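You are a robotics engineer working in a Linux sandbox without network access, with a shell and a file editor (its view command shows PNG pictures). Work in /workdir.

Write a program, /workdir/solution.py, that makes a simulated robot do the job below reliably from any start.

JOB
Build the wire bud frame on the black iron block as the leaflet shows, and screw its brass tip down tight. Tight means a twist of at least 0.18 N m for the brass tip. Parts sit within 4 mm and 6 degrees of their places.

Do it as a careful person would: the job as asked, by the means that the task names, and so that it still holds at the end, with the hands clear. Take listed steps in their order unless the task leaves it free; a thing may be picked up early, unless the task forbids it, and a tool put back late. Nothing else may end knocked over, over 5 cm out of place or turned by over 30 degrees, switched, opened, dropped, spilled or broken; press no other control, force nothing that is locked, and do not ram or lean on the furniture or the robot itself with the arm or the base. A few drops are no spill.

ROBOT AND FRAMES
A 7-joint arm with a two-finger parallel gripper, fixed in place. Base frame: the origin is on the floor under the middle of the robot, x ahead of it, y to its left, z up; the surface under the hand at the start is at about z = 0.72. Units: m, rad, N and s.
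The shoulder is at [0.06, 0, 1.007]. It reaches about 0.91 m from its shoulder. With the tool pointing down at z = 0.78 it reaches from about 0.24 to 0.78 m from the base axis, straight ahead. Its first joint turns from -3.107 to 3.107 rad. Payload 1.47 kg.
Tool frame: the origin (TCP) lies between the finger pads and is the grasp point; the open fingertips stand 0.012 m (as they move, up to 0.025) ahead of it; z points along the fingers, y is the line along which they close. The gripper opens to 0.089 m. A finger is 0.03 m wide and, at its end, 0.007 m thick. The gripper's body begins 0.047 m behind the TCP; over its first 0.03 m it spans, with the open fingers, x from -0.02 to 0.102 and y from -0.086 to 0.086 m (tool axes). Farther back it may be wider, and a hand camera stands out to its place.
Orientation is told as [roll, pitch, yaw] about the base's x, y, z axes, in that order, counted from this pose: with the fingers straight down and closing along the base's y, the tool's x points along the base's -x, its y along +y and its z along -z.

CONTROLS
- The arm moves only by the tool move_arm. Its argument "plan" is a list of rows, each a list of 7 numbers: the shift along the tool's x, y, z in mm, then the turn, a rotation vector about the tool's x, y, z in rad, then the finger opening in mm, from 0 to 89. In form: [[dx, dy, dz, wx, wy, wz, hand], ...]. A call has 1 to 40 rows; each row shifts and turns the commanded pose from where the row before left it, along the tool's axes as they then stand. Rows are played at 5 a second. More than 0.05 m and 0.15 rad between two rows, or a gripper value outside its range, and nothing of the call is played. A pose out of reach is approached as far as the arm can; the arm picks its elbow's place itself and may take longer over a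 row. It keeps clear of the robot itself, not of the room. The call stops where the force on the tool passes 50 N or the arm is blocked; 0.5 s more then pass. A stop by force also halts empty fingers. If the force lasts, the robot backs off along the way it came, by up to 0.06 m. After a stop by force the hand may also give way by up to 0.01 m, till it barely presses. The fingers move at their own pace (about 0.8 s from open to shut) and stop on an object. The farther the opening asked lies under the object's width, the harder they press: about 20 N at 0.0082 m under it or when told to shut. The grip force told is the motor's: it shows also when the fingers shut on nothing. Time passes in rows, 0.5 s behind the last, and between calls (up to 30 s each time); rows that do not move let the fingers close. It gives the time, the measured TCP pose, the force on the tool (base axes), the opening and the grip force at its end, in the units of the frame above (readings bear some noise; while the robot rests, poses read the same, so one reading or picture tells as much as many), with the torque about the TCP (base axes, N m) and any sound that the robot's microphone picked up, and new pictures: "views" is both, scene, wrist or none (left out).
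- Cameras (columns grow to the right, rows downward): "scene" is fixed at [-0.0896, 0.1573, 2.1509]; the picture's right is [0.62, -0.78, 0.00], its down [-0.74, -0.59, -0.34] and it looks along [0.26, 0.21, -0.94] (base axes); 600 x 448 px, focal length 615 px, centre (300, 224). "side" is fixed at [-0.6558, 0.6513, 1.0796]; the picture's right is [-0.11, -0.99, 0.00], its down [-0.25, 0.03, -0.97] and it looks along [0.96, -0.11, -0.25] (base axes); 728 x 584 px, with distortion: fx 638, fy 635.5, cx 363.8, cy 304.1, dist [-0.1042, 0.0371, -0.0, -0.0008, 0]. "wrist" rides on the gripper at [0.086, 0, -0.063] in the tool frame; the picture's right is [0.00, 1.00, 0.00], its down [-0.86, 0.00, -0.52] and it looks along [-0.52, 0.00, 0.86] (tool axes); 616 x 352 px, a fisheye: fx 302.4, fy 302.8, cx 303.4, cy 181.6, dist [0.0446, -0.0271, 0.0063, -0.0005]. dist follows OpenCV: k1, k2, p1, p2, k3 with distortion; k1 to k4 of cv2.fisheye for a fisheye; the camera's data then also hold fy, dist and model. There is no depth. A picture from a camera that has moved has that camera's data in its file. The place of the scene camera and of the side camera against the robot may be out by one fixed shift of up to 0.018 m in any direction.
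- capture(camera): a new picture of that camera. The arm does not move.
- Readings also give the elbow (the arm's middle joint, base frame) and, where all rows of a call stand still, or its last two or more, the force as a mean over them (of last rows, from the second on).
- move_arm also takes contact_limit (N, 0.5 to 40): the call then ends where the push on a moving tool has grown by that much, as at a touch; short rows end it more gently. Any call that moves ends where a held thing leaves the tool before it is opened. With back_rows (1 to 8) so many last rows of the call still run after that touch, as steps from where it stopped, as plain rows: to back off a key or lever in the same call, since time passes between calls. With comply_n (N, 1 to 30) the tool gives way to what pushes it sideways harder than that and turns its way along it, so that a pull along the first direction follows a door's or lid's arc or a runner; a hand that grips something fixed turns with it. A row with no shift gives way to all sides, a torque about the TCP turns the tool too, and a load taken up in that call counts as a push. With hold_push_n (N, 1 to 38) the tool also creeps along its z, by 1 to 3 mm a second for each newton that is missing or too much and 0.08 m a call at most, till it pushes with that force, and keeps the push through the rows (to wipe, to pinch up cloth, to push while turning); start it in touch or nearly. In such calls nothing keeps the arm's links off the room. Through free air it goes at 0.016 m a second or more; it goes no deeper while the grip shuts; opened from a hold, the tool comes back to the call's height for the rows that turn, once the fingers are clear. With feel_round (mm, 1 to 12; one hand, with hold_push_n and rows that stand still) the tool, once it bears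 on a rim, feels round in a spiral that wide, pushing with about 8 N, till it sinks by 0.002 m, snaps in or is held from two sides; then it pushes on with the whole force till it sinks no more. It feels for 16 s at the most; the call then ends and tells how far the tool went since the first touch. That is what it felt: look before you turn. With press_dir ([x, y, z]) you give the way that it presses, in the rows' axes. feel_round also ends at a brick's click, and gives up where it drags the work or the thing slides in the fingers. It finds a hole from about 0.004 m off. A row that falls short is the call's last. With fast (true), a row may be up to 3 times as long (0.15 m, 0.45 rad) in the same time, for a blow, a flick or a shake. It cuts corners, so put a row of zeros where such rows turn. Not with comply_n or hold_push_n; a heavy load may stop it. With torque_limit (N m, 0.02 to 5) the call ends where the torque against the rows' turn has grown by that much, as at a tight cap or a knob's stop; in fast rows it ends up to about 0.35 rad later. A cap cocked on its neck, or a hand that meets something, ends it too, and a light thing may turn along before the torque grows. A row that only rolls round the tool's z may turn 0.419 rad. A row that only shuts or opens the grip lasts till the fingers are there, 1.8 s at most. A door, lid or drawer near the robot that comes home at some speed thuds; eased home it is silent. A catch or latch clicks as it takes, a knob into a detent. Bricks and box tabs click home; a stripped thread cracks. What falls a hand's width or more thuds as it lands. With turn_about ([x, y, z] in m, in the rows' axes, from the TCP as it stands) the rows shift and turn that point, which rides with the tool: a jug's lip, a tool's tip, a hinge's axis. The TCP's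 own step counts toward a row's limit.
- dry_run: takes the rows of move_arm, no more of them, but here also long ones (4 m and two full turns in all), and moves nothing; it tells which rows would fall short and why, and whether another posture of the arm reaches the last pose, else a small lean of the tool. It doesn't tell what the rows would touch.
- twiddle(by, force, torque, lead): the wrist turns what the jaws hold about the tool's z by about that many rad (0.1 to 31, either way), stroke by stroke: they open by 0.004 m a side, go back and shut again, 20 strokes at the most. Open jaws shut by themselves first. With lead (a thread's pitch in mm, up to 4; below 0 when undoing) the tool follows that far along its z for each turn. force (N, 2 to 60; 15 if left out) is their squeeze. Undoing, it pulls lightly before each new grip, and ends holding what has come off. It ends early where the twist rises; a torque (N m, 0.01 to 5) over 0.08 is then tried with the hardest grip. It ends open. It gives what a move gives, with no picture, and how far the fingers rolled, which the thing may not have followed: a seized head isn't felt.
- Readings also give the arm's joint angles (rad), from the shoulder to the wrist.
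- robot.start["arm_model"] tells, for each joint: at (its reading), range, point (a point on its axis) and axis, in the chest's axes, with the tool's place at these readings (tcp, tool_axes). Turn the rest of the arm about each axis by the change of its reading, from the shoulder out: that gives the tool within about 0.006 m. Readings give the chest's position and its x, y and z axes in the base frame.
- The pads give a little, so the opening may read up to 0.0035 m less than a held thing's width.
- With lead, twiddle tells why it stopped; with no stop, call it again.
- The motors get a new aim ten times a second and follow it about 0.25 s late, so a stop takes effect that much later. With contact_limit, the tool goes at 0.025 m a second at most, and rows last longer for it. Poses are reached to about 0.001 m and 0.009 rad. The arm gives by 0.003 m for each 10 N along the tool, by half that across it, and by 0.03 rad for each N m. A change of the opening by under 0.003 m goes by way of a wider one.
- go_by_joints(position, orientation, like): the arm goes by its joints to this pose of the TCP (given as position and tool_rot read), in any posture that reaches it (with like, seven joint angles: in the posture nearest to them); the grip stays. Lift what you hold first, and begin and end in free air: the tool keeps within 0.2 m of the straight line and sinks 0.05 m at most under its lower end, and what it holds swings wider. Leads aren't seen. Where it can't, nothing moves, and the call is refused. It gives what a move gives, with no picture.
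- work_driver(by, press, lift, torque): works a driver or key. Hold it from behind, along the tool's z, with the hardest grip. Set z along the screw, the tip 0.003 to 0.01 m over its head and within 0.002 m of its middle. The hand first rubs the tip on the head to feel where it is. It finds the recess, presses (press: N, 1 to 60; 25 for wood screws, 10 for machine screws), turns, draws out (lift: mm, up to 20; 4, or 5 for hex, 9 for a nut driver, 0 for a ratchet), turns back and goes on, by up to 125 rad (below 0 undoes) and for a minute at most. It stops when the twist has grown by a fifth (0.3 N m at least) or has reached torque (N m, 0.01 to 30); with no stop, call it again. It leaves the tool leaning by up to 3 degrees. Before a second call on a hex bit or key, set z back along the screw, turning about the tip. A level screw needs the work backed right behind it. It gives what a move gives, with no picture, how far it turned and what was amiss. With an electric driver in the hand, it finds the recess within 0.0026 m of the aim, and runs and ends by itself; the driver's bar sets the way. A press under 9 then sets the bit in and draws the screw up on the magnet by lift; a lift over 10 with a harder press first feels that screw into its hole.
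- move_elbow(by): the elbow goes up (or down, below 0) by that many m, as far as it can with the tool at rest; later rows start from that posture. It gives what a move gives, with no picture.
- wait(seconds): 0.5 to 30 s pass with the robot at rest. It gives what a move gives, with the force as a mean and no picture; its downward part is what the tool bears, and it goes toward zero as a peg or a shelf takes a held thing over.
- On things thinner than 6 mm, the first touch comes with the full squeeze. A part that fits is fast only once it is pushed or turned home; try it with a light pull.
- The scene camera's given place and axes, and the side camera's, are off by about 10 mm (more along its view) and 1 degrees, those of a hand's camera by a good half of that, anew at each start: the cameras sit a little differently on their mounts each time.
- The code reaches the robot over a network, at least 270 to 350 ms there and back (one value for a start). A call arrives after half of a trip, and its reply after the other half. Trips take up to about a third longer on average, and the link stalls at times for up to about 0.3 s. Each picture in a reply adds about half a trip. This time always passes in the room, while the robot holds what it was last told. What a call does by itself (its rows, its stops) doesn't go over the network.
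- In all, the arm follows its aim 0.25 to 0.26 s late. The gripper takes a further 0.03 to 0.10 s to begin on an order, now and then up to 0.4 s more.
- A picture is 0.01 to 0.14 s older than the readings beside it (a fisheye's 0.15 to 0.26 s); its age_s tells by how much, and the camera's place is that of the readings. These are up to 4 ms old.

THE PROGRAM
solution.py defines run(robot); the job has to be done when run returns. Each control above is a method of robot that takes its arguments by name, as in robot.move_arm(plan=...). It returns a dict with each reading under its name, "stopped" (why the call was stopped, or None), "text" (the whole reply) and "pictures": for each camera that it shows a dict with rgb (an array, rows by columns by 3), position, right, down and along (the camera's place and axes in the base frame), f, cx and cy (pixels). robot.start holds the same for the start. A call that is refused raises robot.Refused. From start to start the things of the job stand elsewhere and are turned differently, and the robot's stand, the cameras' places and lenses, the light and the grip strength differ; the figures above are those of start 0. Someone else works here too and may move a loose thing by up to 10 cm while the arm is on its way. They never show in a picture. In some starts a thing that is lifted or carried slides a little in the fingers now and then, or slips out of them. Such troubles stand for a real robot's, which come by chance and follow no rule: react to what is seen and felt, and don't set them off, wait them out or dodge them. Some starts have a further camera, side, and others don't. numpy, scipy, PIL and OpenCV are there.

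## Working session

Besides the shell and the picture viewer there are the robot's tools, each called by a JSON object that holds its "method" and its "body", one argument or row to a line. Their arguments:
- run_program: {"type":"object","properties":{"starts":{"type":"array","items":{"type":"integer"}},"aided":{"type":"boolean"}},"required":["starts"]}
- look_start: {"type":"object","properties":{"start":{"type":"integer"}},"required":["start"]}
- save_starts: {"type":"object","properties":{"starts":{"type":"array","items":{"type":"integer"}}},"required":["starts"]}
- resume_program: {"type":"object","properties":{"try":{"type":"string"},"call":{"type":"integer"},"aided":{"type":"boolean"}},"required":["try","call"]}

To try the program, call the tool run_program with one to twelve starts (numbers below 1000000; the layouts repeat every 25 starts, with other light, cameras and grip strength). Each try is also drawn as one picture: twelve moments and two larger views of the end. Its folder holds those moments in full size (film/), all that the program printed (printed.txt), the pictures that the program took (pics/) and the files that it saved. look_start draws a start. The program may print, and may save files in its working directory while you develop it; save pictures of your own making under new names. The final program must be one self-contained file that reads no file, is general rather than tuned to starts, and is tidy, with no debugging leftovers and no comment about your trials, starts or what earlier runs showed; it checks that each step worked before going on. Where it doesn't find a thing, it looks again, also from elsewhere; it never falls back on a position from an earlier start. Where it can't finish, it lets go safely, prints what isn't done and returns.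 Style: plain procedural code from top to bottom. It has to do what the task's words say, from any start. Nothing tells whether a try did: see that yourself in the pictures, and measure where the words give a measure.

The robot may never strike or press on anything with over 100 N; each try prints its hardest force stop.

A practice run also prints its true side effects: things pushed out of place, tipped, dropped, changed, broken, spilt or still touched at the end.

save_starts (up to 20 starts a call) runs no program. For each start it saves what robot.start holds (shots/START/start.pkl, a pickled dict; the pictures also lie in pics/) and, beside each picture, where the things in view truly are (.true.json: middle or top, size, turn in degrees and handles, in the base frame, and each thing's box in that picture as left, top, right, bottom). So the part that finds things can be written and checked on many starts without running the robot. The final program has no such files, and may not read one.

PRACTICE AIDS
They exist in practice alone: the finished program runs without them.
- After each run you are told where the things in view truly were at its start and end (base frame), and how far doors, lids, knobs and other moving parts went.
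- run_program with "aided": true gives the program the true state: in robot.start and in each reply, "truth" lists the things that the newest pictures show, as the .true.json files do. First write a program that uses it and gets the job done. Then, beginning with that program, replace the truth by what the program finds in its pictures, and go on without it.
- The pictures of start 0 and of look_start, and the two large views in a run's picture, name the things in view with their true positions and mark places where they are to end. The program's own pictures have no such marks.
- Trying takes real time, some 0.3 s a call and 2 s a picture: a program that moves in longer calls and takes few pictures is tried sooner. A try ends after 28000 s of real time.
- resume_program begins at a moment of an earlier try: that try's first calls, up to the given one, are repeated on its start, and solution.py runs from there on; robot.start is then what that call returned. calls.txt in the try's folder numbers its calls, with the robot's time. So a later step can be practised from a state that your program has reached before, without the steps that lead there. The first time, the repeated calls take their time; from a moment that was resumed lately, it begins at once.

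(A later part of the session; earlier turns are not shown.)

```bash
cd /workdir; wc -l src/*; cat mk.sh; cat src/a_head.py src/b_move.py
```

```text
   192 src/a_head.py
   230 src/b_move.py
    72 src/c_cam.py
    77 src/d_block.py
    89 src/e_board.py
    27 src/f_prong.py
   184 src/g_parts.py
   105 src/g_ribspot.py
    96 src/h_survey.py
   138 src/i_room.py
   317 src/j_grip.py
   215 src/k_steps.py
   182 src/l_ribs.py
   225 src/m_fallen.py
    39 src/z_run.py
  2188 total
#!/bin/bash
cd /workdir; cat src/[a-y]_*.py "$@" dev/dbg.py > solution.py; python3 -m py_compile solution.py
"""Builds the wire bud frame on the iron block: ribs, band, hoops, crown cup and brass tip.

Lengths are in metres and angles in radians; finger openings are in millimetres.
"""
from types import SimpleNamespace

import cv2
import numpy as np
from scipy import ndimage
from scipy.optimize import least_squares
from scipy.spatial import cKDTree
from scipy.spatial.transform import Rotation

UP = np.array([0.0, 0.0, 1.0])
MM = 0.001

# The robot.
TOOL_DOWN = np.diag([-1.0, 1.0, -1.0])
SHOULDER = np.array([0.06, 0.0, 1.007])
CAMERA_AT = np.array([0.0862, 0.0, -0.0628])
CAMERA_AXES = np.array([[0.0, -0.856, -0.517], [1.0, 0.0, 0.0], [0.0, -0.517, 0.856]])
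FOREARM_RADIUS = 0.055

# The room that each box of the hand should have, from the fingertips to the wrist, and the cost of a collision.
HAND_ROOM = np.array([4, 5, 8, 10, 14, 14, 16, 20]) * MM
BLOCKED = 100.0

# The block, with heights counted from its top. Its rod ends in the threaded stud.
BLOCK_RADIUS, BLOCK_HEIGHT, ROD_HEIGHT = 0.070, 0.030, 0.227
SLOT_MIDDLE, SLOT_DEPTH = 0.043, 0.024

# The two parts boards, left (1) and right (-1): half sizes and places, away from the robot and toward the block.
BOARD_HEIGHT = 0.009
BOARD_HALF = np.array([0.100, 0.190])
HOLDERS = [(-0.020, 0.158), (-0.020, 0.116), (-0.020, 0.074), (-0.020, 0.032)]
HOLDER_HALF, HOLDER_HEIGHT, RAIL_HEIGHT = (0.026, 0.012), 0.027, 0.020
RAILS = {1: [((-0.020, -0.090), (0.005, 0.052)), ((0.020, -0.090), (0.005, 0.052))],
         -1: [((0.0, -0.030), (0.086, 0.005)), ((0.0, -0.110), (0.086, 0.005))]}
FREE_SPOTS = [(1, 0.055, 0.100), (1, 0.055, 0.020), (1, -0.065, 0.090), (-1, 0.055, 0.100), (-1, 0.055, 0.030),
              (-1, -0.065, 0.090), (-1, 0.0, -0.070)]
RIB_BEDS = [(side, outward, inward) for side in (1, -1) for outward in (0.055, 0.145) for inward in (0.05, 0.1)]

# The leaflet leans behind the block: half its width, its depth, its height and its slope.
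LEAFLET_HALF, LEAFLET_DEPTH, LEAFLET_HEIGHT, LEAFLET_SLOPE = 0.210, 0.193, 0.265, 2.0

# A rib's wires in millimetres, outward and upward from the middle of its foot's lower edge.
RIB_WIRES = [
    [(15, 24), (18.5, 33), (28.5, 48), (37, 63), (41.5, 76), (42, 94), (38.5, 112), (32, 128), (23, 144), (11.5, 158),
     (-1.5, 174), (-10.5, 186), (-19, 198), (-25.5, 212), (-26.5, 233)],
    [(-15, 24), (-12, 37), (-5, 48.5), (4, 63), (12.5, 78), (14.5, 94), (13, 110), (9, 125), (3.5, 139), (-9, 166),
     (-19, 186), (-25, 200), (-27, 214)],
    [(18, 33), (-5, 48.5), (37, 63), (12.5, 78), (42, 94), (13, 110), (32, 128), (3.5, 139), (12, 157), (-9, 166)],
    [(42, 74.5), (55, 74.5)], [(26, 140.5), (38, 140.5)], [(-10, 186), (3, 186)]]
RIB_FOOT = np.array([-0.013, 0.0, -0.110])
RIB_GRIP, RIB_PRONG, RIB_HEIGHT = (0.009, 0.169), (0.054, 0.075), 0.234

# Where a fallen rib can be taken: outward and upward in millimetres, the slant of its edges if they run side by side.
RIB_HOLDS = [(0, 12, 0.0), (7, 40, 0.52), (14, 52, 0.52), (26.8, 100, -0.05), (24.5, 114, -0.2), (15, 140, None),
             (2, 162, None), (-13, 185, None)]
RIB_THICKNESS, RIB_WIDTH = 3.0, 31.0

# The parts. Heights count from a part's middle, and seat is that middle's height over the block's top.
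# The pads bear on a part between the heights of side, where it is width millimetres thick, and end at reach.
RIB = SimpleNamespace(name="rib", side=(0.0, 0.0), reach=-0.010, match=0.4, wire=0.0026)
BAND = SimpleNamespace(name="woven band", radius=0.0905, half=0.0115, seat=0.0635, side=(0.002, 0.010), reach=-0.004,
                       match=0.5, width=4.0, wire=0.0032, wires=(-0.010, 0.010), home=(1, 0.0, -0.090))
LARGE_HOOP = SimpleNamespace(name="large hoop", radius=0.0725, half=0.0035, seat=0.121, side=(0.0, 0.0), reach=-0.008,
                             match=0.6, width=6.5, wire=0.005, wires=(0.0,), home=(-1, 0.0, -0.070))
SMALL_HOOP = SimpleNamespace(name="small hoop", radius=0.036, half=0.0035, seat=0.166, side=(0.0, 0.0), reach=-0.010,
                             match=0.6, width=77.0, wire=0.005, wires=(0.0,), home=(1, 0.0, -0.090))
CUP = SimpleNamespace(name="crown cup", radius=0.025, half=0.011, seat=0.205, side=(-0.006, 0.004), reach=-0.008,
                      match=0.62, width=50.0, profile=np.array([(-11, 25), (4, 25), (11, 21)]) * MM)
TIP = SimpleNamespace(name="brass tip", radius=0.013, half=0.018, seat=0.234, side=(-0.014, -0.005), reach=-0.015,
                      match=0.5, width=26.0, profile=np.array([(-18, 13), (-4.5, 13), (0, 11.2), (8, 5.8), (18, 1.3)]) * MM)
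RINGS = (BAND, LARGE_HOOP, SMALL_HOOP)
PARTS = (*RINGS, CUP, TIP)

# The tip lies on its knurl or on its cone: the tilt of its axis and the height of its middle.
TIP_ON_ITS_SIDE = [(np.pi / 2, 0.013), (1.885, 0.011)]

THREAD_PITCH, TWIST = 1.25, 0.27

# Places to look at when a part is sought: from the block, away from the robot and to the left, and the camera's side.
TABLE_SWEEP = [(0.05, -0.3, 0.0), (-0.1, -0.25, 0.0), (-0.03, -0.5, -1.0), (-0.1, -0.05, 2.3), (0.12, -0.15, -1.5),
               (0.0, 0.3, 0.0), (-0.1, 0.15, -2.3), (0.12, 0.15, 1.5), (-0.03, 0.5, 1.0), (0.0, -0.35, 2.0)]

# Offsets in millimetres at which a rib's foot is tried on its slot: along and across it.
SLOT_PROBES = ([(0, 0), (0, 0), (-2.5, 0), (2.5, 0), (-5, 0), (5, 0), (0, 1.5), (0, -1.5), (-7.5, 0), (7.5, 0)]
               + [(along, across) for along in (-2.5, 2.5, -5, 5) for across in (1.5, -1.5)]
               + [(-10, 0), (10, 0), (-12.5, 0), (12.5, 0), (0, 3), (0, -3)])
WIDE_PROBES = sorted(((along, across) for along in np.arange(-4, 5, 2) for across in np.arange(-6, 7, 1.2)),
                     key=lambda probe: np.hypot(1.5 * probe[0], probe[1]))

# Offsets in millimetres at which a part is tried on the stud: along and across the fingers' closing line.
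STUD_PROBES = [(0, 0), (0, 1.4), (0, -1.4), (1.2, 0), (-1.2, 0), (0, 0), (0, 2.8), (0, -2.8),
               (1.2, 1.4), (-1.2, 1.4), (1.2, -1.4), (-1.2, -1.4), (0, 0), (0, 4.2), (0, -4.2), (0, 0)]

S = SimpleNamespace()


class Unfinished(Exception):
    """A step that cannot be completed."""


# ---------------------------------------------------------------- geometry

def turn(vector):
    return Rotation.from_rotvec(vector).as_matrix()


def turn_of(matrix):
    return Rotation.from_matrix(matrix).as_rotvec()


def wrap(angle, period=2 * np.pi):
    return (angle + period / 2) % period - period / 2


def heading(angle):
    """Level unit vectors for one angle or an array of angles."""
    return np.stack([np.cos(angle), np.sin(angle), np.zeros_like(angle)], -1)


def angle_of(vector):
    return float(np.arctan2(vector[1], vector[0]))


def bearing(point):
    """Direction of a point as seen from the shoulder."""
    return angle_of(point - SHOULDER)


def unit(vector):
    return vector / (np.linalg.norm(vector, axis=-1, keepdims=True) + 1e-12)


def angle_between(one, other):
    return float(np.arccos(np.clip(one @ other, -1, 1)))


def level(vector):
    return np.array([vector[0], vector[1], 0.0])


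def at_height(point, z):
    return np.array([point[0], point[1], z])


def upright(yaw):
    """Tool axes with the fingers straight down and the camera on the side that yaw points to."""
    return turn(UP * (yaw + np.pi)) @ TOOL_DOWN


def placed(places, axes, points):
    """Where points that ride with a body come to lie in each of its poses."""
    return places[..., None, :] + points @ np.swapaxes(axes, -1, -2)


def axes_about(axis):
    """Axes whose third is the given one, and whose first is level."""
    first = unit(np.cross(UP, axis)) if abs(axis[2]) < 0.99999 else heading(0.0)
    return np.stack([first, np.cross(axis, first), axis], 1)


def along_wires(wires, step):
    """Evenly spread points on some polylines, and the direction of the line at each."""
    points, directions = [], []
    for wire in wires:
        for start, end in zip(wire, wire[1:]):
            count = max(1, round(np.linalg.norm(end - start) / step))
            points += [start + (end - start) * (k + 0.5) / count for k in range(count)]
            directions += [unit(end - start)] * count
    return np.array(points), np.array(directions)


def swung(pose, pivot, rotation):
    """A pose turned about a pivot by a rotation vector."""
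    return pivot + turn(rotation) @ (pose[0] - pivot), turn(rotation) @ pose[1]


def circle(radius, height, count):
    return radius * heading(np.linspace(0, 2 * np.pi, count + 1)) + height * UP


def shape_parts():
    """Gives each part its points in its own axes; those of wire parts come with the wire's direction."""
    wires = [np.insert(np.array(wire) * MM, 1, 0.0, axis=1) + RIB_FOOT for wire in RIB_WIRES]
    RIB.points, RIB.directions = along_wires(wires, 0.007)
    for ring in RINGS:
        ring.points, ring.directions = along_wires([circle(ring.radius, height, 72) for height in ring.wires], 1.0)
    for solid in (CUP, TIP):
        solid.points = np.vstack([circle(radius, height, 16) for height, radius in solid.profile])

# ---------------------------------------------------------------- moving

def reading():
    """The measured place and axes of the tool."""
    axes = Rotation.from_euler("xyz", S.reply["tool_rot"]).as_matrix() @ TOOL_DOWN
    return np.array(S.reply["position"], float), axes


def stretch(place, axes):
    """Distance from the shoulder to the wrist; the arm is straight at 0.649."""
    arm = place - SHOULDER
    axial = (arm * axes[..., 2]).sum(-1)
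    return np.hypot(np.linalg.norm(np.cross(arm, axes[..., 2]), axis=-1) - 0.076, axial - 0.247)


def leaned(place, axes, angle):
    """The axes turned, by one angle or several, so that the fingers point away from the robot."""
    return turn(np.multiply.outer(angle, heading(bearing(place) - np.pi / 2))) @ axes


def holding(point, place, axes, limit=0.632):
    """The tool pose that puts a point of the tool at a place, leaning no more than the reach asks."""
    leaning = leaned(place, axes, np.arange(0.0, 1.3, 0.01))
    places = place - leaning @ point
    least = np.maximum(stretch(places, leaning), limit).argmin()
    return places[least], leaning[least]


def within_reach(place, axes, limit=0.632):
    return holding(np.zeros(3), place, axes, limit)


def lean_and_roll(place, axes):
    """Splits tool axes into a lean from the vertical and the wrist's roll from its middle."""
    pivot = np.cross(-UP, axes[:, 2])
    lean = pivot / max(np.linalg.norm(pivot), 1e-9) * np.arccos(np.clip(-axes[2, 2], -1, 1))
    return lean, wrap(angle_of(turn(-lean) @ axes[:, 0]) - bearing(place))


def line(start, end, step=0.045, swing=0.14):
    """Poses along a straight line, turning the shortest way."""
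    rotation = turn_of(start[1].T @ end[1])
    count = max(1, int(np.ceil(max(np.linalg.norm(end[0] - start[0]) / step, np.linalg.norm(rotation) / swing))))
    return [(start[0] + (end[0] - start[0]) * k / count, start[1] @ turn(rotation * k / count))
            for k in range(1, count + 1)]


def arc(start, end):
    """Poses along a curve round the robot that keeps the wrist's roll within its range."""
    def numbers(pose):
        lean, roll = lean_and_roll(*pose)
        return np.r_[np.linalg.norm(level(pose[0] - SHOULDER)), bearing(pose[0]), pose[0][2], roll, lean]

    def pose_of(x):
        place = at_height(SHOULDER + x[0] * heading(x[1]), x[2])
        return within_reach(place, turn(x[4:]) @ upright(x[1] + x[3]), limit)

    limit = max(0.63, stretch(*start), stretch(*end)) + 0.002
    first, last = numbers(start), numbers(end)
    way = np.hypot(max(first[0], last[0]) * (last[1] - first[1]), np.linalg.norm((last - first)[[0, 2]]))
    swing = np.hypot(last[1] + last[3] - first[1] - first[3], np.linalg.norm(last[4:] - first[4:]))
    count = max(1, int(np.ceil(max(way / 0.044, swing / 0.135))))
    poses = [start]
    for k in range(1, count + 1):
        poses += line(poses[-1], end if k == count else pose_of(first + (last - first) * k / count), 0.049, 0.148)
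    return poses[1:]


def play(poses, still=0, views="none", **options):
    """Sends the tool through the poses and keeps track of its commanded pose. True if nothing stopped it."""
    poses = [step for pair in zip([S.pose, *poses], poses) for step in line(*pair, 0.0495, 0.149)]
    poses += [poses[-1] if poses else S.pose] * still
    while poses:
        batch, poses = poses[:40], poses[40:]
        trail = [S.pose] + batch
        plan = [[*(a[1].T @ (b[0] - a[0]) / MM), *turn_of(a[1].T @ b[1]), S.opening] for a, b in zip(trail, batch)]
        S.reply = S.robot.move_arm(plan=np.array(plan, float).tolist(), views="none" if poses else views, **options)
        S.pose = batch[-1]
        place, axes = reading()
        if S.reply["stopped"]:
            steps = [pose for a, b in zip(trail, batch) for pose in line(a, b, 0.3 * MM, 0.003)]
            S.pose = min(steps, key=lambda pose: np.linalg.norm(pose[0] - place)
                         + 0.1 * np.linalg.norm(turn_of(pose[1].T @ axes)))
        fell_short = "out of reach" in S.reply["text"]
        if fell_short or "now the measured one" in S.reply["text"] or np.linalg.norm(S.pose[0] - place) > 0.008:
            S.pose = (place, axes)
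        if fell_short or S.reply["stopped"]:
            return False
    if still >= 2:
        S.pose = (reading()[0], S.pose[1])
    return True


def move(place, axes=None, step=0.045, **options):
    """A straight move of the tool."""
    return play(line(S.pose, (place, S.pose[1] if axes is None else axes), step), **options)


def fingers(opening, still=2, **options):
    S.opening = opening
    play([], still, **options)


def joint_frames(angles):
    """Tool pose, joint points and joint axes of the arm at these joint angles."""
    model = S.robot.start["arm_model"]
    chest = np.array(S.robot.start["chest position"])
    rotation, shift, points, axes = np.eye(3), np.zeros(3), [], []
    for axis, point, angle, rest in zip(model["axis"], model["point"], angles, model["at"]):
        axis, point = unit(np.array(axis)), chest + point
        points.append(rotation @ point + shift)
        axes.append(rotation @ axis)
        step = turn(axis * (angle - rest))
        shift, rotation = shift + rotation @ (point - step @ point), rotation @ step
    tool = rotation @ (chest + model["tcp"]) + shift, rotation @ np.array(model["tool_axes"]).T
    return tool, np.array(points), np.array(axes)


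def plain_posture(place, axes):
    """Joint angles for a pose with the elbow up."""
    angles = np.array([bearing(place), 0, 0, 1.8, 0, 1.2, -lean_and_roll(place, axes)[1]])
    for _ in range(40):
        tool, points, joints = joint_frames(angles)
        jacobian = np.vstack([np.cross(joints, tool[0] - points).T, 0.3 * joints.T])
        jacobian[:, 2] = 0
        miss = np.r_[place - tool[0], 0.3 * turn_of(axes @ tool[1].T)]
        change = jacobian.T @ np.linalg.solve(jacobian @ jacobian.T + 1e-4 * np.eye(6), miss)
        angles += change / max(1.0, np.abs(change).max() / 0.3)
    return angles


def go_by_joints(place, axes):
    """Goes to a pose high over the table and takes up the plain posture there."""
    angles = Rotation.from_matrix(axes @ TOOL_DOWN).as_euler("xyz")
    try:
        S.reply = S.robot.go_by_joints(position=place.tolist(), orientation=angles.tolist(),
                                       like=plain_posture(place, axes).tolist())
    except S.robot.Refused:
        return play(arc(S.pose, (place, axes)))
    S.pose = reading() if S.reply["stopped"] else (place, axes)
    return not S.reply["stopped"]


def elbow_up():
    """Brings the elbow back over the arm's line, so that the forearm stays high."""
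    if abs(S.reply["joint angles"][2]) > 0.35:
        S.reply = S.robot.move_elbow(by=0.3)


def viewpoint(target, distance, yaw, slant=0.3, floor=0.0):
    """A tool pose that shows the target from that distance, with the camera on the yaw side.

    slant is the angle between the line of sight and the fingers; floor is the lowest height of the tool.
    """
    for angle in np.arange(0.0, 1.3, 0.03):
        axes = leaned(target, upright(yaw), angle)
        sight = axes @ np.array([-np.sin(slant), 0, np.cos(slant)])
        place = target - sight * distance - axes @ CAMERA_AT
        place = place - sight * max(0.0, floor - place[2]) / max(-sight[2], 0.3)
        if stretch(place, axes) < 0.625:
            break
    return place, axes


def look_from(pose):
    """Goes there, comes to rest and takes a picture with the hand's camera."""
    play(arc(S.pose, pose), still=3, views="wrist")
    return wrist_picture()


def carry(point, places, axes, start=None, limit=0.632):
    """Poses that take a point of the tool along straight lines through the places."""
    poses = [start or S.pose]
    for place in places:
        here = poses[-1][0] + poses[-1][1] @ point
        for waypoint, _ in line((here, axes), (place, axes), 0.04):
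            poses += line(poses[-1], holding(point, waypoint, axes, limit), 0.049)
    return poses[1:]


def where(point):
    """Measured place of a point that rides with the tool."""
    place, axes = reading()
    return place + axes @ point


def in_tool(place):
    """A place in the tool's measured axes."""
    origin, axes = reading()
    return axes.T @ (place - origin)


def aim(point, target, loose=None):
    """Brings a point of the tool over the target, as finely as the arm's millimetre steps allow.

    A miss in the direction loose counts for less.
    """
    weights = np.eye(3) if loose is None else np.eye(3) - 0.6 * np.outer(loose, loose)
    steps = patch(np.zeros(3), 0.0, span(MM, MM), span(MM, MM)).reshape(-1, 3)
    for _ in range(4):
        miss = level(target - where(point))
        options = np.round(miss / MM) * MM + steps
        costs = np.linalg.norm((miss - options) @ weights, axis=1)
        if np.linalg.norm(miss @ weights) < max(0.5 * MM, costs.min() + 0.15 * MM):
            break
        if not move(S.pose[0] + options[costs.argmin()], still=1):
            break


def clear_height():
    """A height of the tool at which the fingers pass over everything."""
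    return max([S.block[2] + 0.268] + [centre[2] + 0.06 for centre, _ in S.poses.values()])


def rise():
    """Straight up to the clear height; a move that is cut short is taken up again."""
    for _ in range(3):
        if S.pose[0][2] < clear_height() - MM:
            play(carry(np.zeros(3), [at_height(S.pose[0], clear_height())], S.pose[1], limit=0.64))


def gap():
    """The measured opening of the fingers in millimetres."""
    return S.reply["finger_gap"] / MM


def touch_down(distance, force=2.0):
    """Lowers the tool slowly until it meets something. True if it did."""
    return not move(S.pose[0] - distance * UP, step=MM, contact_limit=force)
```

```bash
cd /workdir; cat src/j_grip.py src/k_steps.py
```

```text
# ---------------------------------------------------------------- finding a part

def fit_on_level(pictures, part, pose, tilt, height):
    """The best fit of a round part that rests on level ground, with its axis so tilted and its middle so high."""
    axes = axes_about(np.cos(tilt) * UP + np.sin(tilt) * unit(level(pose[1][:, 2])))
    under = pose[0] + circle((part.radius - 0.002) * np.cos(tilt), 0.0, 72)
    centre = at_height(pose[0], ground(under).max() + height)
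    return fit_part(pictures, part, (centre, axes), [0.002, 0.002, 0.0003], [0.0, 0.0, 0.06 * tilt],
                    (centre, np.eye(3)), rounds=8)


def refit(pictures, part, pose):
    """Refines the pose of a part; a round one counts as resting on level ground if that fits about as well."""
    if part is RIB:
        return fit_resting(pictures, RIB, pose, [0.001] * 3, [0.015, 0.015, 0.05])[1]
    tilt = min(0.12, 0.003 / part.radius)
    free = fit_resting(pictures, part, pose, [0.002] * 3, [tilt, tilt, 0.0])
    rests = TIP_ON_ITS_SIDE if part is TIP and free[1][1][2, 2] < 0.5 else [(0.0, part.half)]
    flat = best_of(fit_on_level(pictures, part, free[1], *rest) for rest in rests)
    note('refit', part.name, free[0], flat[0], 'tilt', np.degrees(angle_between(free[1][1][:, 2], UP)), (free[1][0] - flat[1][0]) * 1000)
    return flat[1] if flat[0] > 0.95 * free[0] else free[1]


def two_views(target, part, distance=0.33):
    """Takes two pictures of a place from well apart, along lines of sight that little stands in."""
    yaws = span(2.4, 0.4)
    poses = [viewpoint(target, distance, bearing(target) + yaw, 0.5, clear_height()) for yaw in yaws]
    sights = np.array([unit(place + axes @ CAMERA_AT - target) for place, axes in poses])
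    offsets = obstacles(part) - target
    along = offsets @ sights.T
    aside = np.sqrt(np.abs((offsets ** 2).sum(1, keepdims=True) - along ** 2))
    costs = 0.1 * ((aside < 0.03) & (along > 0.03)).sum(0) + 0.2 * np.abs(yaws)
    pairs = costs[:, None] + costs + 10 * (0.85 - np.arccos((sights @ sights.T).clip(-1, 1))).clip(0)
    pair = sorted(np.unravel_index(pairs.argmin(), pairs.shape), key=lambda index: -np.trace(S.pose[1].T @ poses[index][1]))
    return [look_from(poses[index]) for index in pair]


def confirm(part, place, half):
    """Looks closely for a part near a place, and notes its pose. Gives the pictures, or None if it is not there."""
    S.tag = 'stereo'
    pictures = two_views(place, part)
    score, pose = spot_round_part(pictures, part, place, half)
    note('stereo', part.name, score, place * 1000, pose and pose[0] * 1000, pose and pose[1][:, 2])
    if score < part.match:
        return None
    S.poses[part.name] = refit(pictures, part, pose)
    return pictures


def on_frame(part):
    """Looks for a part on the frame, and notes its pose. Gives the pictures, or None if it is not there."""
    seat = S.block + part.seat * UP
    S.tag = 'check'
    pictures = [look_from(viewpoint(seat, 0.26, bearing(seat) + yaw, 0.55, S.block[2] + 0.30)) for yaw in (0.9, -0.9)]
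    tilt = 0.02 if part is SMALL_HOOP else min(0.06, 0.004 / part.radius)
    fits = [fit_part(pictures, part, (seat, np.eye(3)), [0.002, 0.002, 0.004], [tilt, tilt, 0.0])]
    if fits[0][0] < 0.95 * part.match:
        fits += [fit_part(pictures, part, (seat + 0.015 * UP, axes_about(unit(UP + 0.25 * aside))), [0.005] * 3,
                          [0.1, 0.1, 0.0]) for aside in circle(1.0, 0.0, 6)[1:]]
    score, pose = best_of(fits)
    note('onframe', part.name, score, (pose[0] - seat) * 1000, np.degrees(angle_between(pose[1][:, 2], UP)))
    if score < (0.83 if pose is fits[0][1] else 1.0) * part.match:
        return None
    S.poses[part.name] = pose
    return pictures


def find_part(part):
    """Looks for a part where it was last seen, then all along the table, and notes its pose. Gives the pictures."""
    rise()
    S.opening = 10.0
    last = S.poses.pop(part.name, (None,))[0]
    places, pictures = [(on_table(outward, leftward), yaw) for outward, leftward, yaw in TABLE_SWEEP], None
    if last is not None:
        if np.linalg.norm(level(last - S.block)) < BLOCK_RADIUS:
            pictures = on_frame(part)
        last = at_height(last, table_height() + 0.02)
        pictures = pictures or confirm(part, last, part.radius + 0.11)
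        places = [(last, 0.0)] + sorted(places, key=lambda place: np.linalg.norm(place[0] - last))
    for place, yaw in places * 2:
        if pictures:
            return pictures
        S.tag = 'search'
        picture = look_from(viewpoint(place, 0.38, bearing(place) + yaw, 0.45, clear_height()))
        score, pose = spot_round_part([picture], part, place, 0.33)
        note('search', part.name, score, pose and pose[0] * 1000)
        if score > 0.9 * part.match:
            pictures = confirm(part, pose[0], part.radius + 0.05)
    raise Unfinished(f"the {part.name} was not found")


# ---------------------------------------------------------------- choosing a grip

def pinched(part):
    """Whether a part is too wide to span, and is taken by its rim."""
    return part is BAND or part is LARGE_HOOP


def open_for(width):
    return min(89.0, width + 22.0)


def can_stand(lean):
    """Whether the hand clears the table when it stands up a part that it holds with this lean."""
    return -0.55 < lean < 1.25


def grip_choices(part, centre, axis):
    """Ways to take a round part: the point between the pads, square tool axes, a lean from these, and its cost."""
    first = unit(np.cross(axis, UP if axis[2] < 0.999 else heading(table_yaw())))
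    for angle in np.arange(36) * np.pi / 18:
        closing = turn(axis * angle) @ first
        square = np.stack([np.cross(closing, -axis), closing, -axis], 1)
        if not pinched(part):
            for lean in span(3.1, 0.1):
                off = abs(lean - (0.5 if part is SMALL_HOOP else 0.0))
                yield centre, square, lean, 5 * off + (off > 0.05) * (6 if part is TIP else 1) + 8 * (not can_stand(lean))
            continue
        for side in (-1, 1):
            for outward in (0.0,) if part is BAND else (0.0, 0.1):
                awkward = 8 * (0.1 - outward) + side * closing @ heading(bearing(centre))
                for lean in span(0.6, 0.2):
                    yield (centre + side * part.radius * closing, square @ turn([side * outward, 0, 0]), lean,
                           1 + awkward + 6 * abs(lean))


def lowest_gap(places, axes, width):
    """For each tool pose, the least room under the fingertips while they shut from open to this width."""
    tips = box_points(hand_boxes(np.array([width, (width + open_for(width)) / 2, open_for(width)])))[:, 0]
    tips = placed(places, axes, tips.reshape(-1, 3))
    return (tips[..., 2] - ground(tips, 0.003)).min(1)


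def cost_of_hold(lines, places, axes, width):
    """For each tool pose, the cost of pads that cover little of the line of points that they are to bear on."""
    local = (lines - places[:, None]) @ axes
    within = np.minimum(fingertip(width) - local[..., 2], 0.013 - np.abs(local[..., 0]))
    hold = (within / 0.005).clip(0, 1).mean(1)
    return 12 * (1 - hold) ** 2 + BLOCKED * (hold < 0.15) + 20 * np.abs(local[..., 0].mean(1))


def best_grip(part, choices, width, others):
    """The cost and the tool pose of the best of some grips on a part, with the hand clear of the other points."""
    choices = [(*choice, shift) for choice in choices for shift in span(0.015, 0.005)
               if (choice[1] @ [np.sin(choice[2]), 0, np.cos(choice[2])])[2] < -0.45]
    if not choices:
        return np.inf, None
    points, squares, leans, costs, shifts = (np.array(column) for column in zip(*choices))
    axes = squares @ turn(leans[:, None] * [0, 1, 0])
    corners = points - part.reach * squares[..., 2] + shifts[:, None] * squares[..., 0]
    places = corners + np.where(leans < 0, -0.015, 0.015)[:, None] * axes[..., 0] - fingertip(width) * axes[..., 2]
    lines = points[:, None] - np.linspace(*part.side, 5)[:, None] * squares[:, None, :, 2]
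    under = lowest_gap(places, axes, width)
    clear, touching = (places + (room - under).clip(0)[:, None] * UP for room in (2.5 * MM, 0.3 * MM))
    holds = np.array([cost_of_hold(lines, clear, axes, width), cost_of_hold(lines, touching, axes, width) + 2])
    places = np.where(holds.argmin(0)[:, None], touching, clear)
    costs += holds.min(0) + BLOCKED * (stretch(places, axes) > 0.647)
    cost, best = cheapest(costs, lambda some: hindrance(places[some], axes[some], open_for(width), others))
    note('plan', part.name, width, 'cost', cost, costs[best], 'gap', lowest_gap(places[best:best + 1], axes[best:best + 1], width) * 1000, 'lean', leans[best], np.linalg.norm(lean_and_roll(places[best], axes[best])[0]), 'roll', lean_and_roll(places[best], axes[best])[1])
    return cost, (places[best], axes[best])


def plan_grip(part):
    centre, axes = S.poses[part.name]
    return best_grip(part, grip_choices(part, centre, axes[:, 2]), part.width, obstacles(part))


# ---------------------------------------------------------------- picking a part up

def hover(pose, height):
    """Goes to a height over a pose, from above unless the tool is nearly there, and takes a picture."""
    place, axes = within_reach(pose[0] + height * UP, pose[1], 0.645)
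    if np.linalg.norm(level(place - S.pose[0])) > 0.03 or np.linalg.norm(turn_of(S.pose[1].T @ axes)) > 0.3:
        rise()
        play(arc(S.pose, within_reach(at_height(place, max(place[2], clear_height() + 0.02)), pose[1])))
        elbow_up()
    play(carry(np.zeros(3), [place], pose[1], limit=0.645), still=3, views="wrist")
    return wrist_picture()


def approach(part, pictures, plan):
    """Comes down over a part, looking on the way. Gives the tool pose of the grip, or None if the part has gone."""
    cost, grip = plan()
    for height in (0.13, 0.05, 0.05, 0.05):
        if cost >= BLOCKED:
            raise Unfinished(f"the {part.name} lies where the hand cannot take it")
        S.tag = 'hover'
        pictures = pictures + [hover(grip, height)]
        centre, axes = S.poses[part.name] = refit(pictures, part, S.poses[part.name])
        newest = match(pictures[-1:], part, centre[None], axes[None])[0]
        note('hover', part.name, newest, centre * 1000, axes[:, 2])
        if newest < 0.55 * part.match:
            return None
        before, (cost, grip) = grip, plan()
        if height < 0.1 and np.linalg.norm(turn_of(before[1].T @ grip[1])) < 0.2 and cost < BLOCKED:
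            return grip
    hover(grip, 0.05)
    return grip


def close_on(grip, width):
    """Goes down to a grip, feeling for the ground where that is near, and shuts the fingers. True if they hold."""
    place, axes = grip
    shallow = lowest_gap(place[None], axes[None], width)[0] < 2 * MM
    S.tag = 'reach'
    play(carry(np.zeros(3), [place + 0.035 * UP], axes, limit=0.645))
    play(carry(np.zeros(3), [place + 0.003 * shallow * UP], axes, limit=0.648), contact_limit=4.0)
    if shallow and not S.reply["stopped"]:
        touch_down(0.010)
    if shallow and S.reply["stopped"]:
        growth = (fingertip(width) - fingertip(S.opening)) * -axes[2, 2]
        note('touch', (reading()[0] - place) * 1000, np.array(S.reply['wrist_force']))
        move(S.pose[0] + (max(growth, 0.0) + 0.3 * MM) * UP)
    if np.linalg.norm(reading()[0] - place) > 0.005:
        note('MISSED', (reading()[0] - place) * 1000, S.reply['stopped'])
        return False
    S.tag = 'shut'
    fingers(max(0.0, width - 12), 3, views="wrist")
    note('shut', gap(), np.array(S.reply['wrist_force']), (reading()[0] - place) * 1000)
    if abs(gap() - width) < 3.3:
        return True
    fingers(open_for(width))
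    return False


def pick(part):
    """Finds a round part and grips it; gives its pose in the tool's axes."""
    for _ in range(6):
        pictures = find_part(part)
        S.opening = open_for(part.width)
        grip = approach(part, pictures, lambda: plan_grip(part))
        if grip and close_on(grip, part.width):
            centre, axes = S.poses.pop(part.name)
            middle, axis = in_tool(centre), reading()[1].T @ axes[:, 2]
            if not pinched(part):
                middle[1], axis[1] = 0.0, 0.0
            return middle, axes_about(unit(axis))
    raise Unfinished(f"the {part.name} could not be gripped")


# ---------------------------------------------------------------- holding a part

class Lost(Exception):
    """The part has left the fingers."""


def pinch_point(part, held):
    """The point of a held ring that lies between the pads."""
    return min(placed(*held, circle(part.radius, max(part.wires), 360)),
               key=lambda point: np.linalg.norm(point - [0.0, 0.0, 0.015]))


def see_held(part, held):
    """Checks that the part is still in the fingers, and measures in the newest picture how it sits there now."""
    if abs(gap() - part.width) > 3.3:
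        raise Lost
    if part is TIP:
        return held
    place, axes = reading()
    pivot, shifts, tilts, swings = np.array([0.0, 0.0, 0.015]), [0.003, 0.0003, 0.003], [0.005, 0.07, 0.0], []
    if pinched(part):
        pivot, shifts, tilts = pinch_point(part, held), [0.004, 0.001, 0.003], [0.06, 0.04, 0.0]
        swings = [(np.sign(held[0][1]) * angle, 0, 0) for angle in np.arange(0.2, 1.5, 0.2)]
    elif part is SMALL_HOOP:
        tilts, swings = [0.0] * 3, [(0, angle, 0) for angle in span(0.9, 0.15)]

    def fit(swing):
        centre, turned = swung(held, pivot, swing)
        return fit_part([picture], part, (place + axes @ centre, axes @ turned), shifts, tilts,
                        (place + axes @ pivot, axes))

    picture = wrist_picture()
    fits = [fit(np.zeros(3))]
    if fits[0][0] < 0.8 * part.match:
        fits += [(score - 0.06, pose) for score, pose in map(fit, swings)]
    score, (centre, turned) = best_of(fits)
    note('held', part.name, score, fits[0][0], 'moved', (in_tool(centre) - held[0]) * 1000, np.degrees(np.cross(held[1][:, 2], axes.T @ turned[:, 2])), gap())
    return (in_tool(centre), axes.T @ turned) if score > 0.3 else held


def levelled(held, yaw):
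    """Tool axes that hold a part's axis upright, with the fingers closing along yaw."""
    axis = held[1][:, 2]
    closing = unit(np.array([0.0, 1.0, 0.0]) - axis[1] * axis)
    return turn(UP * yaw) @ np.stack([closing, np.cross(axis, closing), axis])


def lift(part, held, toward):
    """Lifts the held part and carries it toward a place, short of the frame. Gives how it then sits in the fingers."""
    middle, start = held[0], where(held[0])
    away = level((start if np.linalg.norm(level(toward - S.block)) < 0.1 else toward) - S.block)
    stop = at_height(S.block + unit(away) * min(np.linalg.norm(away), 0.21), clear_height() + 0.007)
    S.tag = 'carry'
    poses = line(S.pose, holding(middle, start + 0.03 * UP, S.pose[1], 0.645), 0.01)
    poses += carry(middle, [at_height(start, stop[2])], S.pose[1], poses[-1], 0.645)
    poses += arc(poses[-1], holding(middle, stop, S.pose[1]))
    play(poses, still=3, views="wrist")
    return see_held(part, held)


def bring(part, held, place, axes):
    """Carries the lifted part over everything and lowers it to a place. Gives how it then sits in the fingers."""
    S.tag = 'bring'
    poses = arc(S.pose, holding(held[0], at_height(place, max(place[2], clear_height() + 0.007)), axes))
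    play(poses + carry(held[0], [place], axes, poses[-1], 0.645), still=3, views="wrist")
    return see_held(part, held)


def let_go(part, held):
    """Opens the fingers, draws them up and away, and notes where the part was left."""
    S.tag = 'release'
    S.poses[part.name] = where(held[0]), reading()[1] @ held[1]
    fingers(min(89.0, part.width + 12), 3)
    move(S.pose[0] + 0.03 * unit(UP - S.pose[1][:, 2]), step=0.015)
    rise()


# ---------------------------------------------------------------- putting a part down to take it anew

def plan_setting(part, held, places, attitudes, heights=(0.03, 0.07, 0.14)):
    """The cheapest way to hold a part at one of the places with one of the tool's axes: cost, place and axes."""
    spots, axes = (np.array(column) for column in zip(*((place, axes) for place in places for axes in attitudes)))
    others = obstacles(part)
    crowded = [crowding(np.linalg.norm((others - place)[:, :2], axis=1).min() - part.radius, 0.03)
               + 20 * ramp(stretch(place + 0.01 * UP, TOOL_DOWN), 0.62, 0.66) if len(places) > 1 else 0.0
               for place in places]
    pointing = (axes @ held[1][:, 2] * heading(bearing(S.block))).sum(1)
    costs = np.repeat(crowded, len(attitudes)) + 3 * (1 + pointing)
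    cost, best = cheapest(costs, lambda some: hindrance(spots[some] - axes[some] @ held[0], axes[some],
                                                        min(89.0, part.width + 12), others, heights))
    note('setting', part.name, cost, spots[best] * 1000, 'roll', lean_and_roll(spots[best], axes[best])[1])
    return cost, spots[best], axes[best]


def all_round(axes, count=24):
    return [turn(UP * 2 * np.pi * step / count) @ axes for step in range(count)]


def put_back_ring(ring, held):
    """Lays a ring on its own place on the board. One that hangs askew is set down on its low edge and hinged flat."""
    pivot, way = np.array([0.0, 0.0, 0.015]), np.array([0.0, 1.0, 0.0])
    if pinched(ring):
        pivot, way = pinch_point(ring, held), np.array([1.0, 0.0, 0.0])
    droop = np.arctan2(np.cross(UP, held[1][:, 2]) @ way, -held[1][2, 2])
    flat = swung(held, pivot, way * droop)
    _, home, axes = plan_setting(ring, flat, [at_home(ring)[0]], all_round(levelled(flat, table_yaw()), 4))
    low = max(placed(*held, ring.points), key=lambda point: point[2])
    hinge = home + axes @ turn(way * droop) @ (low - held[0])
    slope = np.clip(droop, -0.7, 0.7)
    first = axes @ turn(way * (droop - slope))
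    bring(ring, held, hinge + first @ (held[0] - low) + 0.02 * UP, first)
    S.tag = 'hinge'
    touch_down(0.04)
    note('hinge', droop, (where(low) - hinge) * 1000)
    start = where(pivot)
    steps = []
    for share in np.linspace(0, 1, 10):
        grip, _ = swung((start, axes), hinge, axes @ way * slope * share)
        tool = axes @ turn(way * (droop - slope) * (1 - share))
        steps.append((grip - tool @ pivot + 0.001 * UP, tool))
    play(steps, contact_limit=15.0)
    note('hinged', S.reply['stopped'], (where(flat[0]) - home) * 1000)
    let_go(ring, flat)


def put_down(part, held):
    """Puts the cup or the tip on a free part of a board: standing if the grip allows, else on its side."""
    lean = np.arctan2(held[1][0, 2], -held[1][2, 2])
    attitude, height = levelled(held, 0.0), part.half
    if not can_stand(lean):
        attitude, height = upright(0.0) @ turn([0, lean - np.sign(lean) * np.pi / 2, 0]), part.radius
    _, spot, axes = plan_setting(part, held, [on_board(*spot) + height * UP for spot in FREE_SPOTS], all_round(attitude))
    held = bring(part, held, spot + 0.015 * UP, axes)
    S.tag = 'putdown'
    move(S.pose[0] - (where(held[0])[2] - spot[2] + 0.006) * UP, contact_limit=2.0)
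    note('putdown', lean, (where(held[0]) - spot) * 1000)
    let_go(part, held)


# ---------------------------------------------------------------- band, hoops, cup and tip

def seat_of(part):
    return S.block + part.seat * UP


def seated(part):
    """Looks at the frame and tells whether a part sits in its place."""
    if not on_frame(part):
        return False
    centre, axes = S.poses[part.name]
    return np.linalg.norm(centre - seat_of(part)) < 0.005 and abs(axes[2, 2]) > np.cos(0.07 + 0.001 / part.radius)


def lower_ring(ring, held, yaw):
    """Lowers a ring over the frame onto its prongs and lets it go. False if it does not go down."""
    seat = seat_of(ring)
    for _ in range(3):
        top = S.pose
        S.tag = 'lower'
        play(carry(held[0], [at_height(seat, where(held[0])[2]), seat + 0.07 * UP], levelled(held, yaw)), still=2)
        aim(held[0], seat)
        move(S.pose[0] + (seat[2] - 0.001 - where(held[0])[2]) * UP, contact_limit=2.5, views="wrist")
        note('lowered', ring.name, (where(held[0]) - seat) * 1000, S.reply['stopped'] is not None, gap())
        if abs(gap() - ring.width) > 3.3:
            raise Lost
        if where(held[0])[2] < seat[2] + 0.012:
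            let_go(ring, held)
            return True
        play(carry(np.zeros(3), [at_height(S.pose[0], top[0][2])], S.pose[1]), still=3, views="wrist")
        held = see_held(ring, held)
    return False


def touch_stud(part, held, offset):
    """Lowers a part onto the stud, aiming so far off its axis. Gives how high over its seat the part stops."""
    seat = seat_of(part)
    S.tag = 'stud'
    aim(held[0], seat + offset)
    miss = where(held[0]) - seat
    move(S.pose[0] + (seat[2] - 0.004 - where(held[0])[2]) * UP, step=0.002, contact_limit=3.0)
    note('stud', part.name, offset[:2] * 1000, miss[:2] * 1000, where(held[0])[2] * 1000, gap())
    if abs(gap() - part.width) > 3.3:
        raise Lost
    return where(held[0])[2] - seat[2]


def feel_tip(held, yaw):
    """Sets the tip's rim on the stud's end, to learn whether it has slid in the fingers. Gives how it is held."""
    sag = touch_stud(TIP, held, 0.005 * heading(yaw)) - (ROD_HEIGHT + TIP.half - TIP.seat)
    move(S.pose[0] + 0.003 * UP, still=2, views="wrist")
    place, axes = reading()
    middle = held[0] + [0.0, 0.0, sag]
    if sag > 1.5 * MM:
        score, pose = fit_part([wrist_picture()], TIP, (where(middle), np.eye(3)), [0.002, 0.0, 0.0], [0.0] * 3,
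                               (place, axes), rounds=4)
        middle = in_tool(pose[0]) if score > 0.4 else middle
    note('feel', sag * 1000, (middle - held[0]) * 1000)
    return middle, held[1]


def onto_stud(part, held, yaw):
    """Feels for the stud with the cup or the tip; the tip's thread is started. Gives how it then is held, or None."""
    rim = S.block + (ROD_HEIGHT + part.half) * UP
    play(carry(held[0], [rim + 0.012 * UP], levelled(held, yaw), limit=0.64), still=2)
    if part is TIP:
        held = feel_tip(held, yaw)
    for attempt, (across, along) in enumerate(STUD_PROBES):
        height = touch_stud(part, held, (across * heading(yaw) + along * heading(yaw + np.pi / 2)) * MM)
        if height < (0.007 if part is CUP else 0.009) and (part is CUP or start_thread()):
            return held
        move(S.pose[0] + 0.004 * UP, still=2, views="wrist")
        if attempt % 4 == 3:
            held = see_held(part, held)
            play(carry(held[0], [rim + 0.008 * UP], levelled(held, yaw), limit=0.64), still=2)
    return None


def start_thread():
    """Turns the tip on the stud by most of a turn, under a light push. True if it then resists a pull."""
    S.tag = 'start'
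    stroke = 0.14 * np.arange(1, 33)[:, None] * UP
    play([swung(S.pose, S.block, -step) for step in stroke], hold_push_n=4.0)
    S.pose = low = reading()
    if abs(gap() - TIP.width) > 3.3:
        raise Lost
    caught = not move(low[0] + 0.009 * UP, step=MM, contact_limit=4.0)
    note('start', low[0] * 1000, caught, (reading()[0] - low[0]) * 1000)
    if caught:
        move(low[0] + 0.5 * MM * UP)
    else:
        play([swung(S.pose, S.block, step) for step in stroke], still=2)
    return caught


def screw_down():
    """Takes the started tip squarely and turns it until it is tight."""
    fingers(TIP.width + 14)
    play(arc(S.pose, (at_height(S.block, S.pose[0][2]), upright(bearing(S.block)))), still=2)
    aim(np.zeros(3), S.block)
    for _ in range(4):
        S.tag = 'screw'
        S.reply = S.robot.twiddle(by=20.0, force=15.0, torque=TWIST, lead=THREAD_PITCH)
        S.pose, S.opening = reading(), gap()
        note('twiddle', S.reply['text'].splitlines()[-3:], S.pose[0] * 1000)
        if "rose to the torque" in S.reply["text"]:
            return
        if "on nothing" in S.reply["text"]:
            break
    raise Unfinished("the brass tip does not tighten")


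def fit_on_frame(part, held):
    """Sets the lifted part in its place. False, with the part still held, if that cannot be done with this grip."""
    seat = seat_of(part)
    yaws = [bearing(seat) - np.pi / 2 + 2.2] if part is TIP else S.yaw + (np.arange(8) + 0.5) * np.pi / 4
    cost, _, axes = plan_setting(part, held, [seat + 0.008 * UP], [levelled(held, yaw) for yaw in yaws], (0.03,))
    lean = angle_between(held[1][:, 2], -UP)
    if lean > 0.05 if part is TIP else lean > 0.85 or (cost >= BLOCKED and part is not BAND):
        return False
    yaw = angle_of(axes[:, 1])
    held = bring(part, held, S.block + (ROD_HEIGHT + 0.012 + max(part.half, 0.016 * (part in RINGS))) * UP, axes)
    if part in RINGS:
        return angle_between(held[1][:, 2], -UP) < 0.95 and lower_ring(part, held, yaw)
    held = onto_stud(part, held, yaw)
    if held is None:
        return False
    if part is TIP:
        screw_down()
    let_go(part, held)
    return True


def set_part(part):
    """Takes a ring, the cup or the tip to its place on the frame, trying anew where it is lost or badly held."""
    for _ in range(12):
        held = pick(part)
        try:
            held = lift(part, held, S.block)
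            if not fit_on_frame(part, held):
                rise()
                (put_back_ring if part in RINGS else put_down)(part, held)
            elif part is CUP or seated(part):
                S.poses[part.name] = seat_of(part), np.eye(3)
                return
            elif part is TIP:
                break
        except Lost:
            note('LOST', part.name, S.reply['text'].splitlines()[-1][:60], S.reply['position'])
            let_go(part, held)
    raise Unfinished(f"the {part.name} is not in its place")
```

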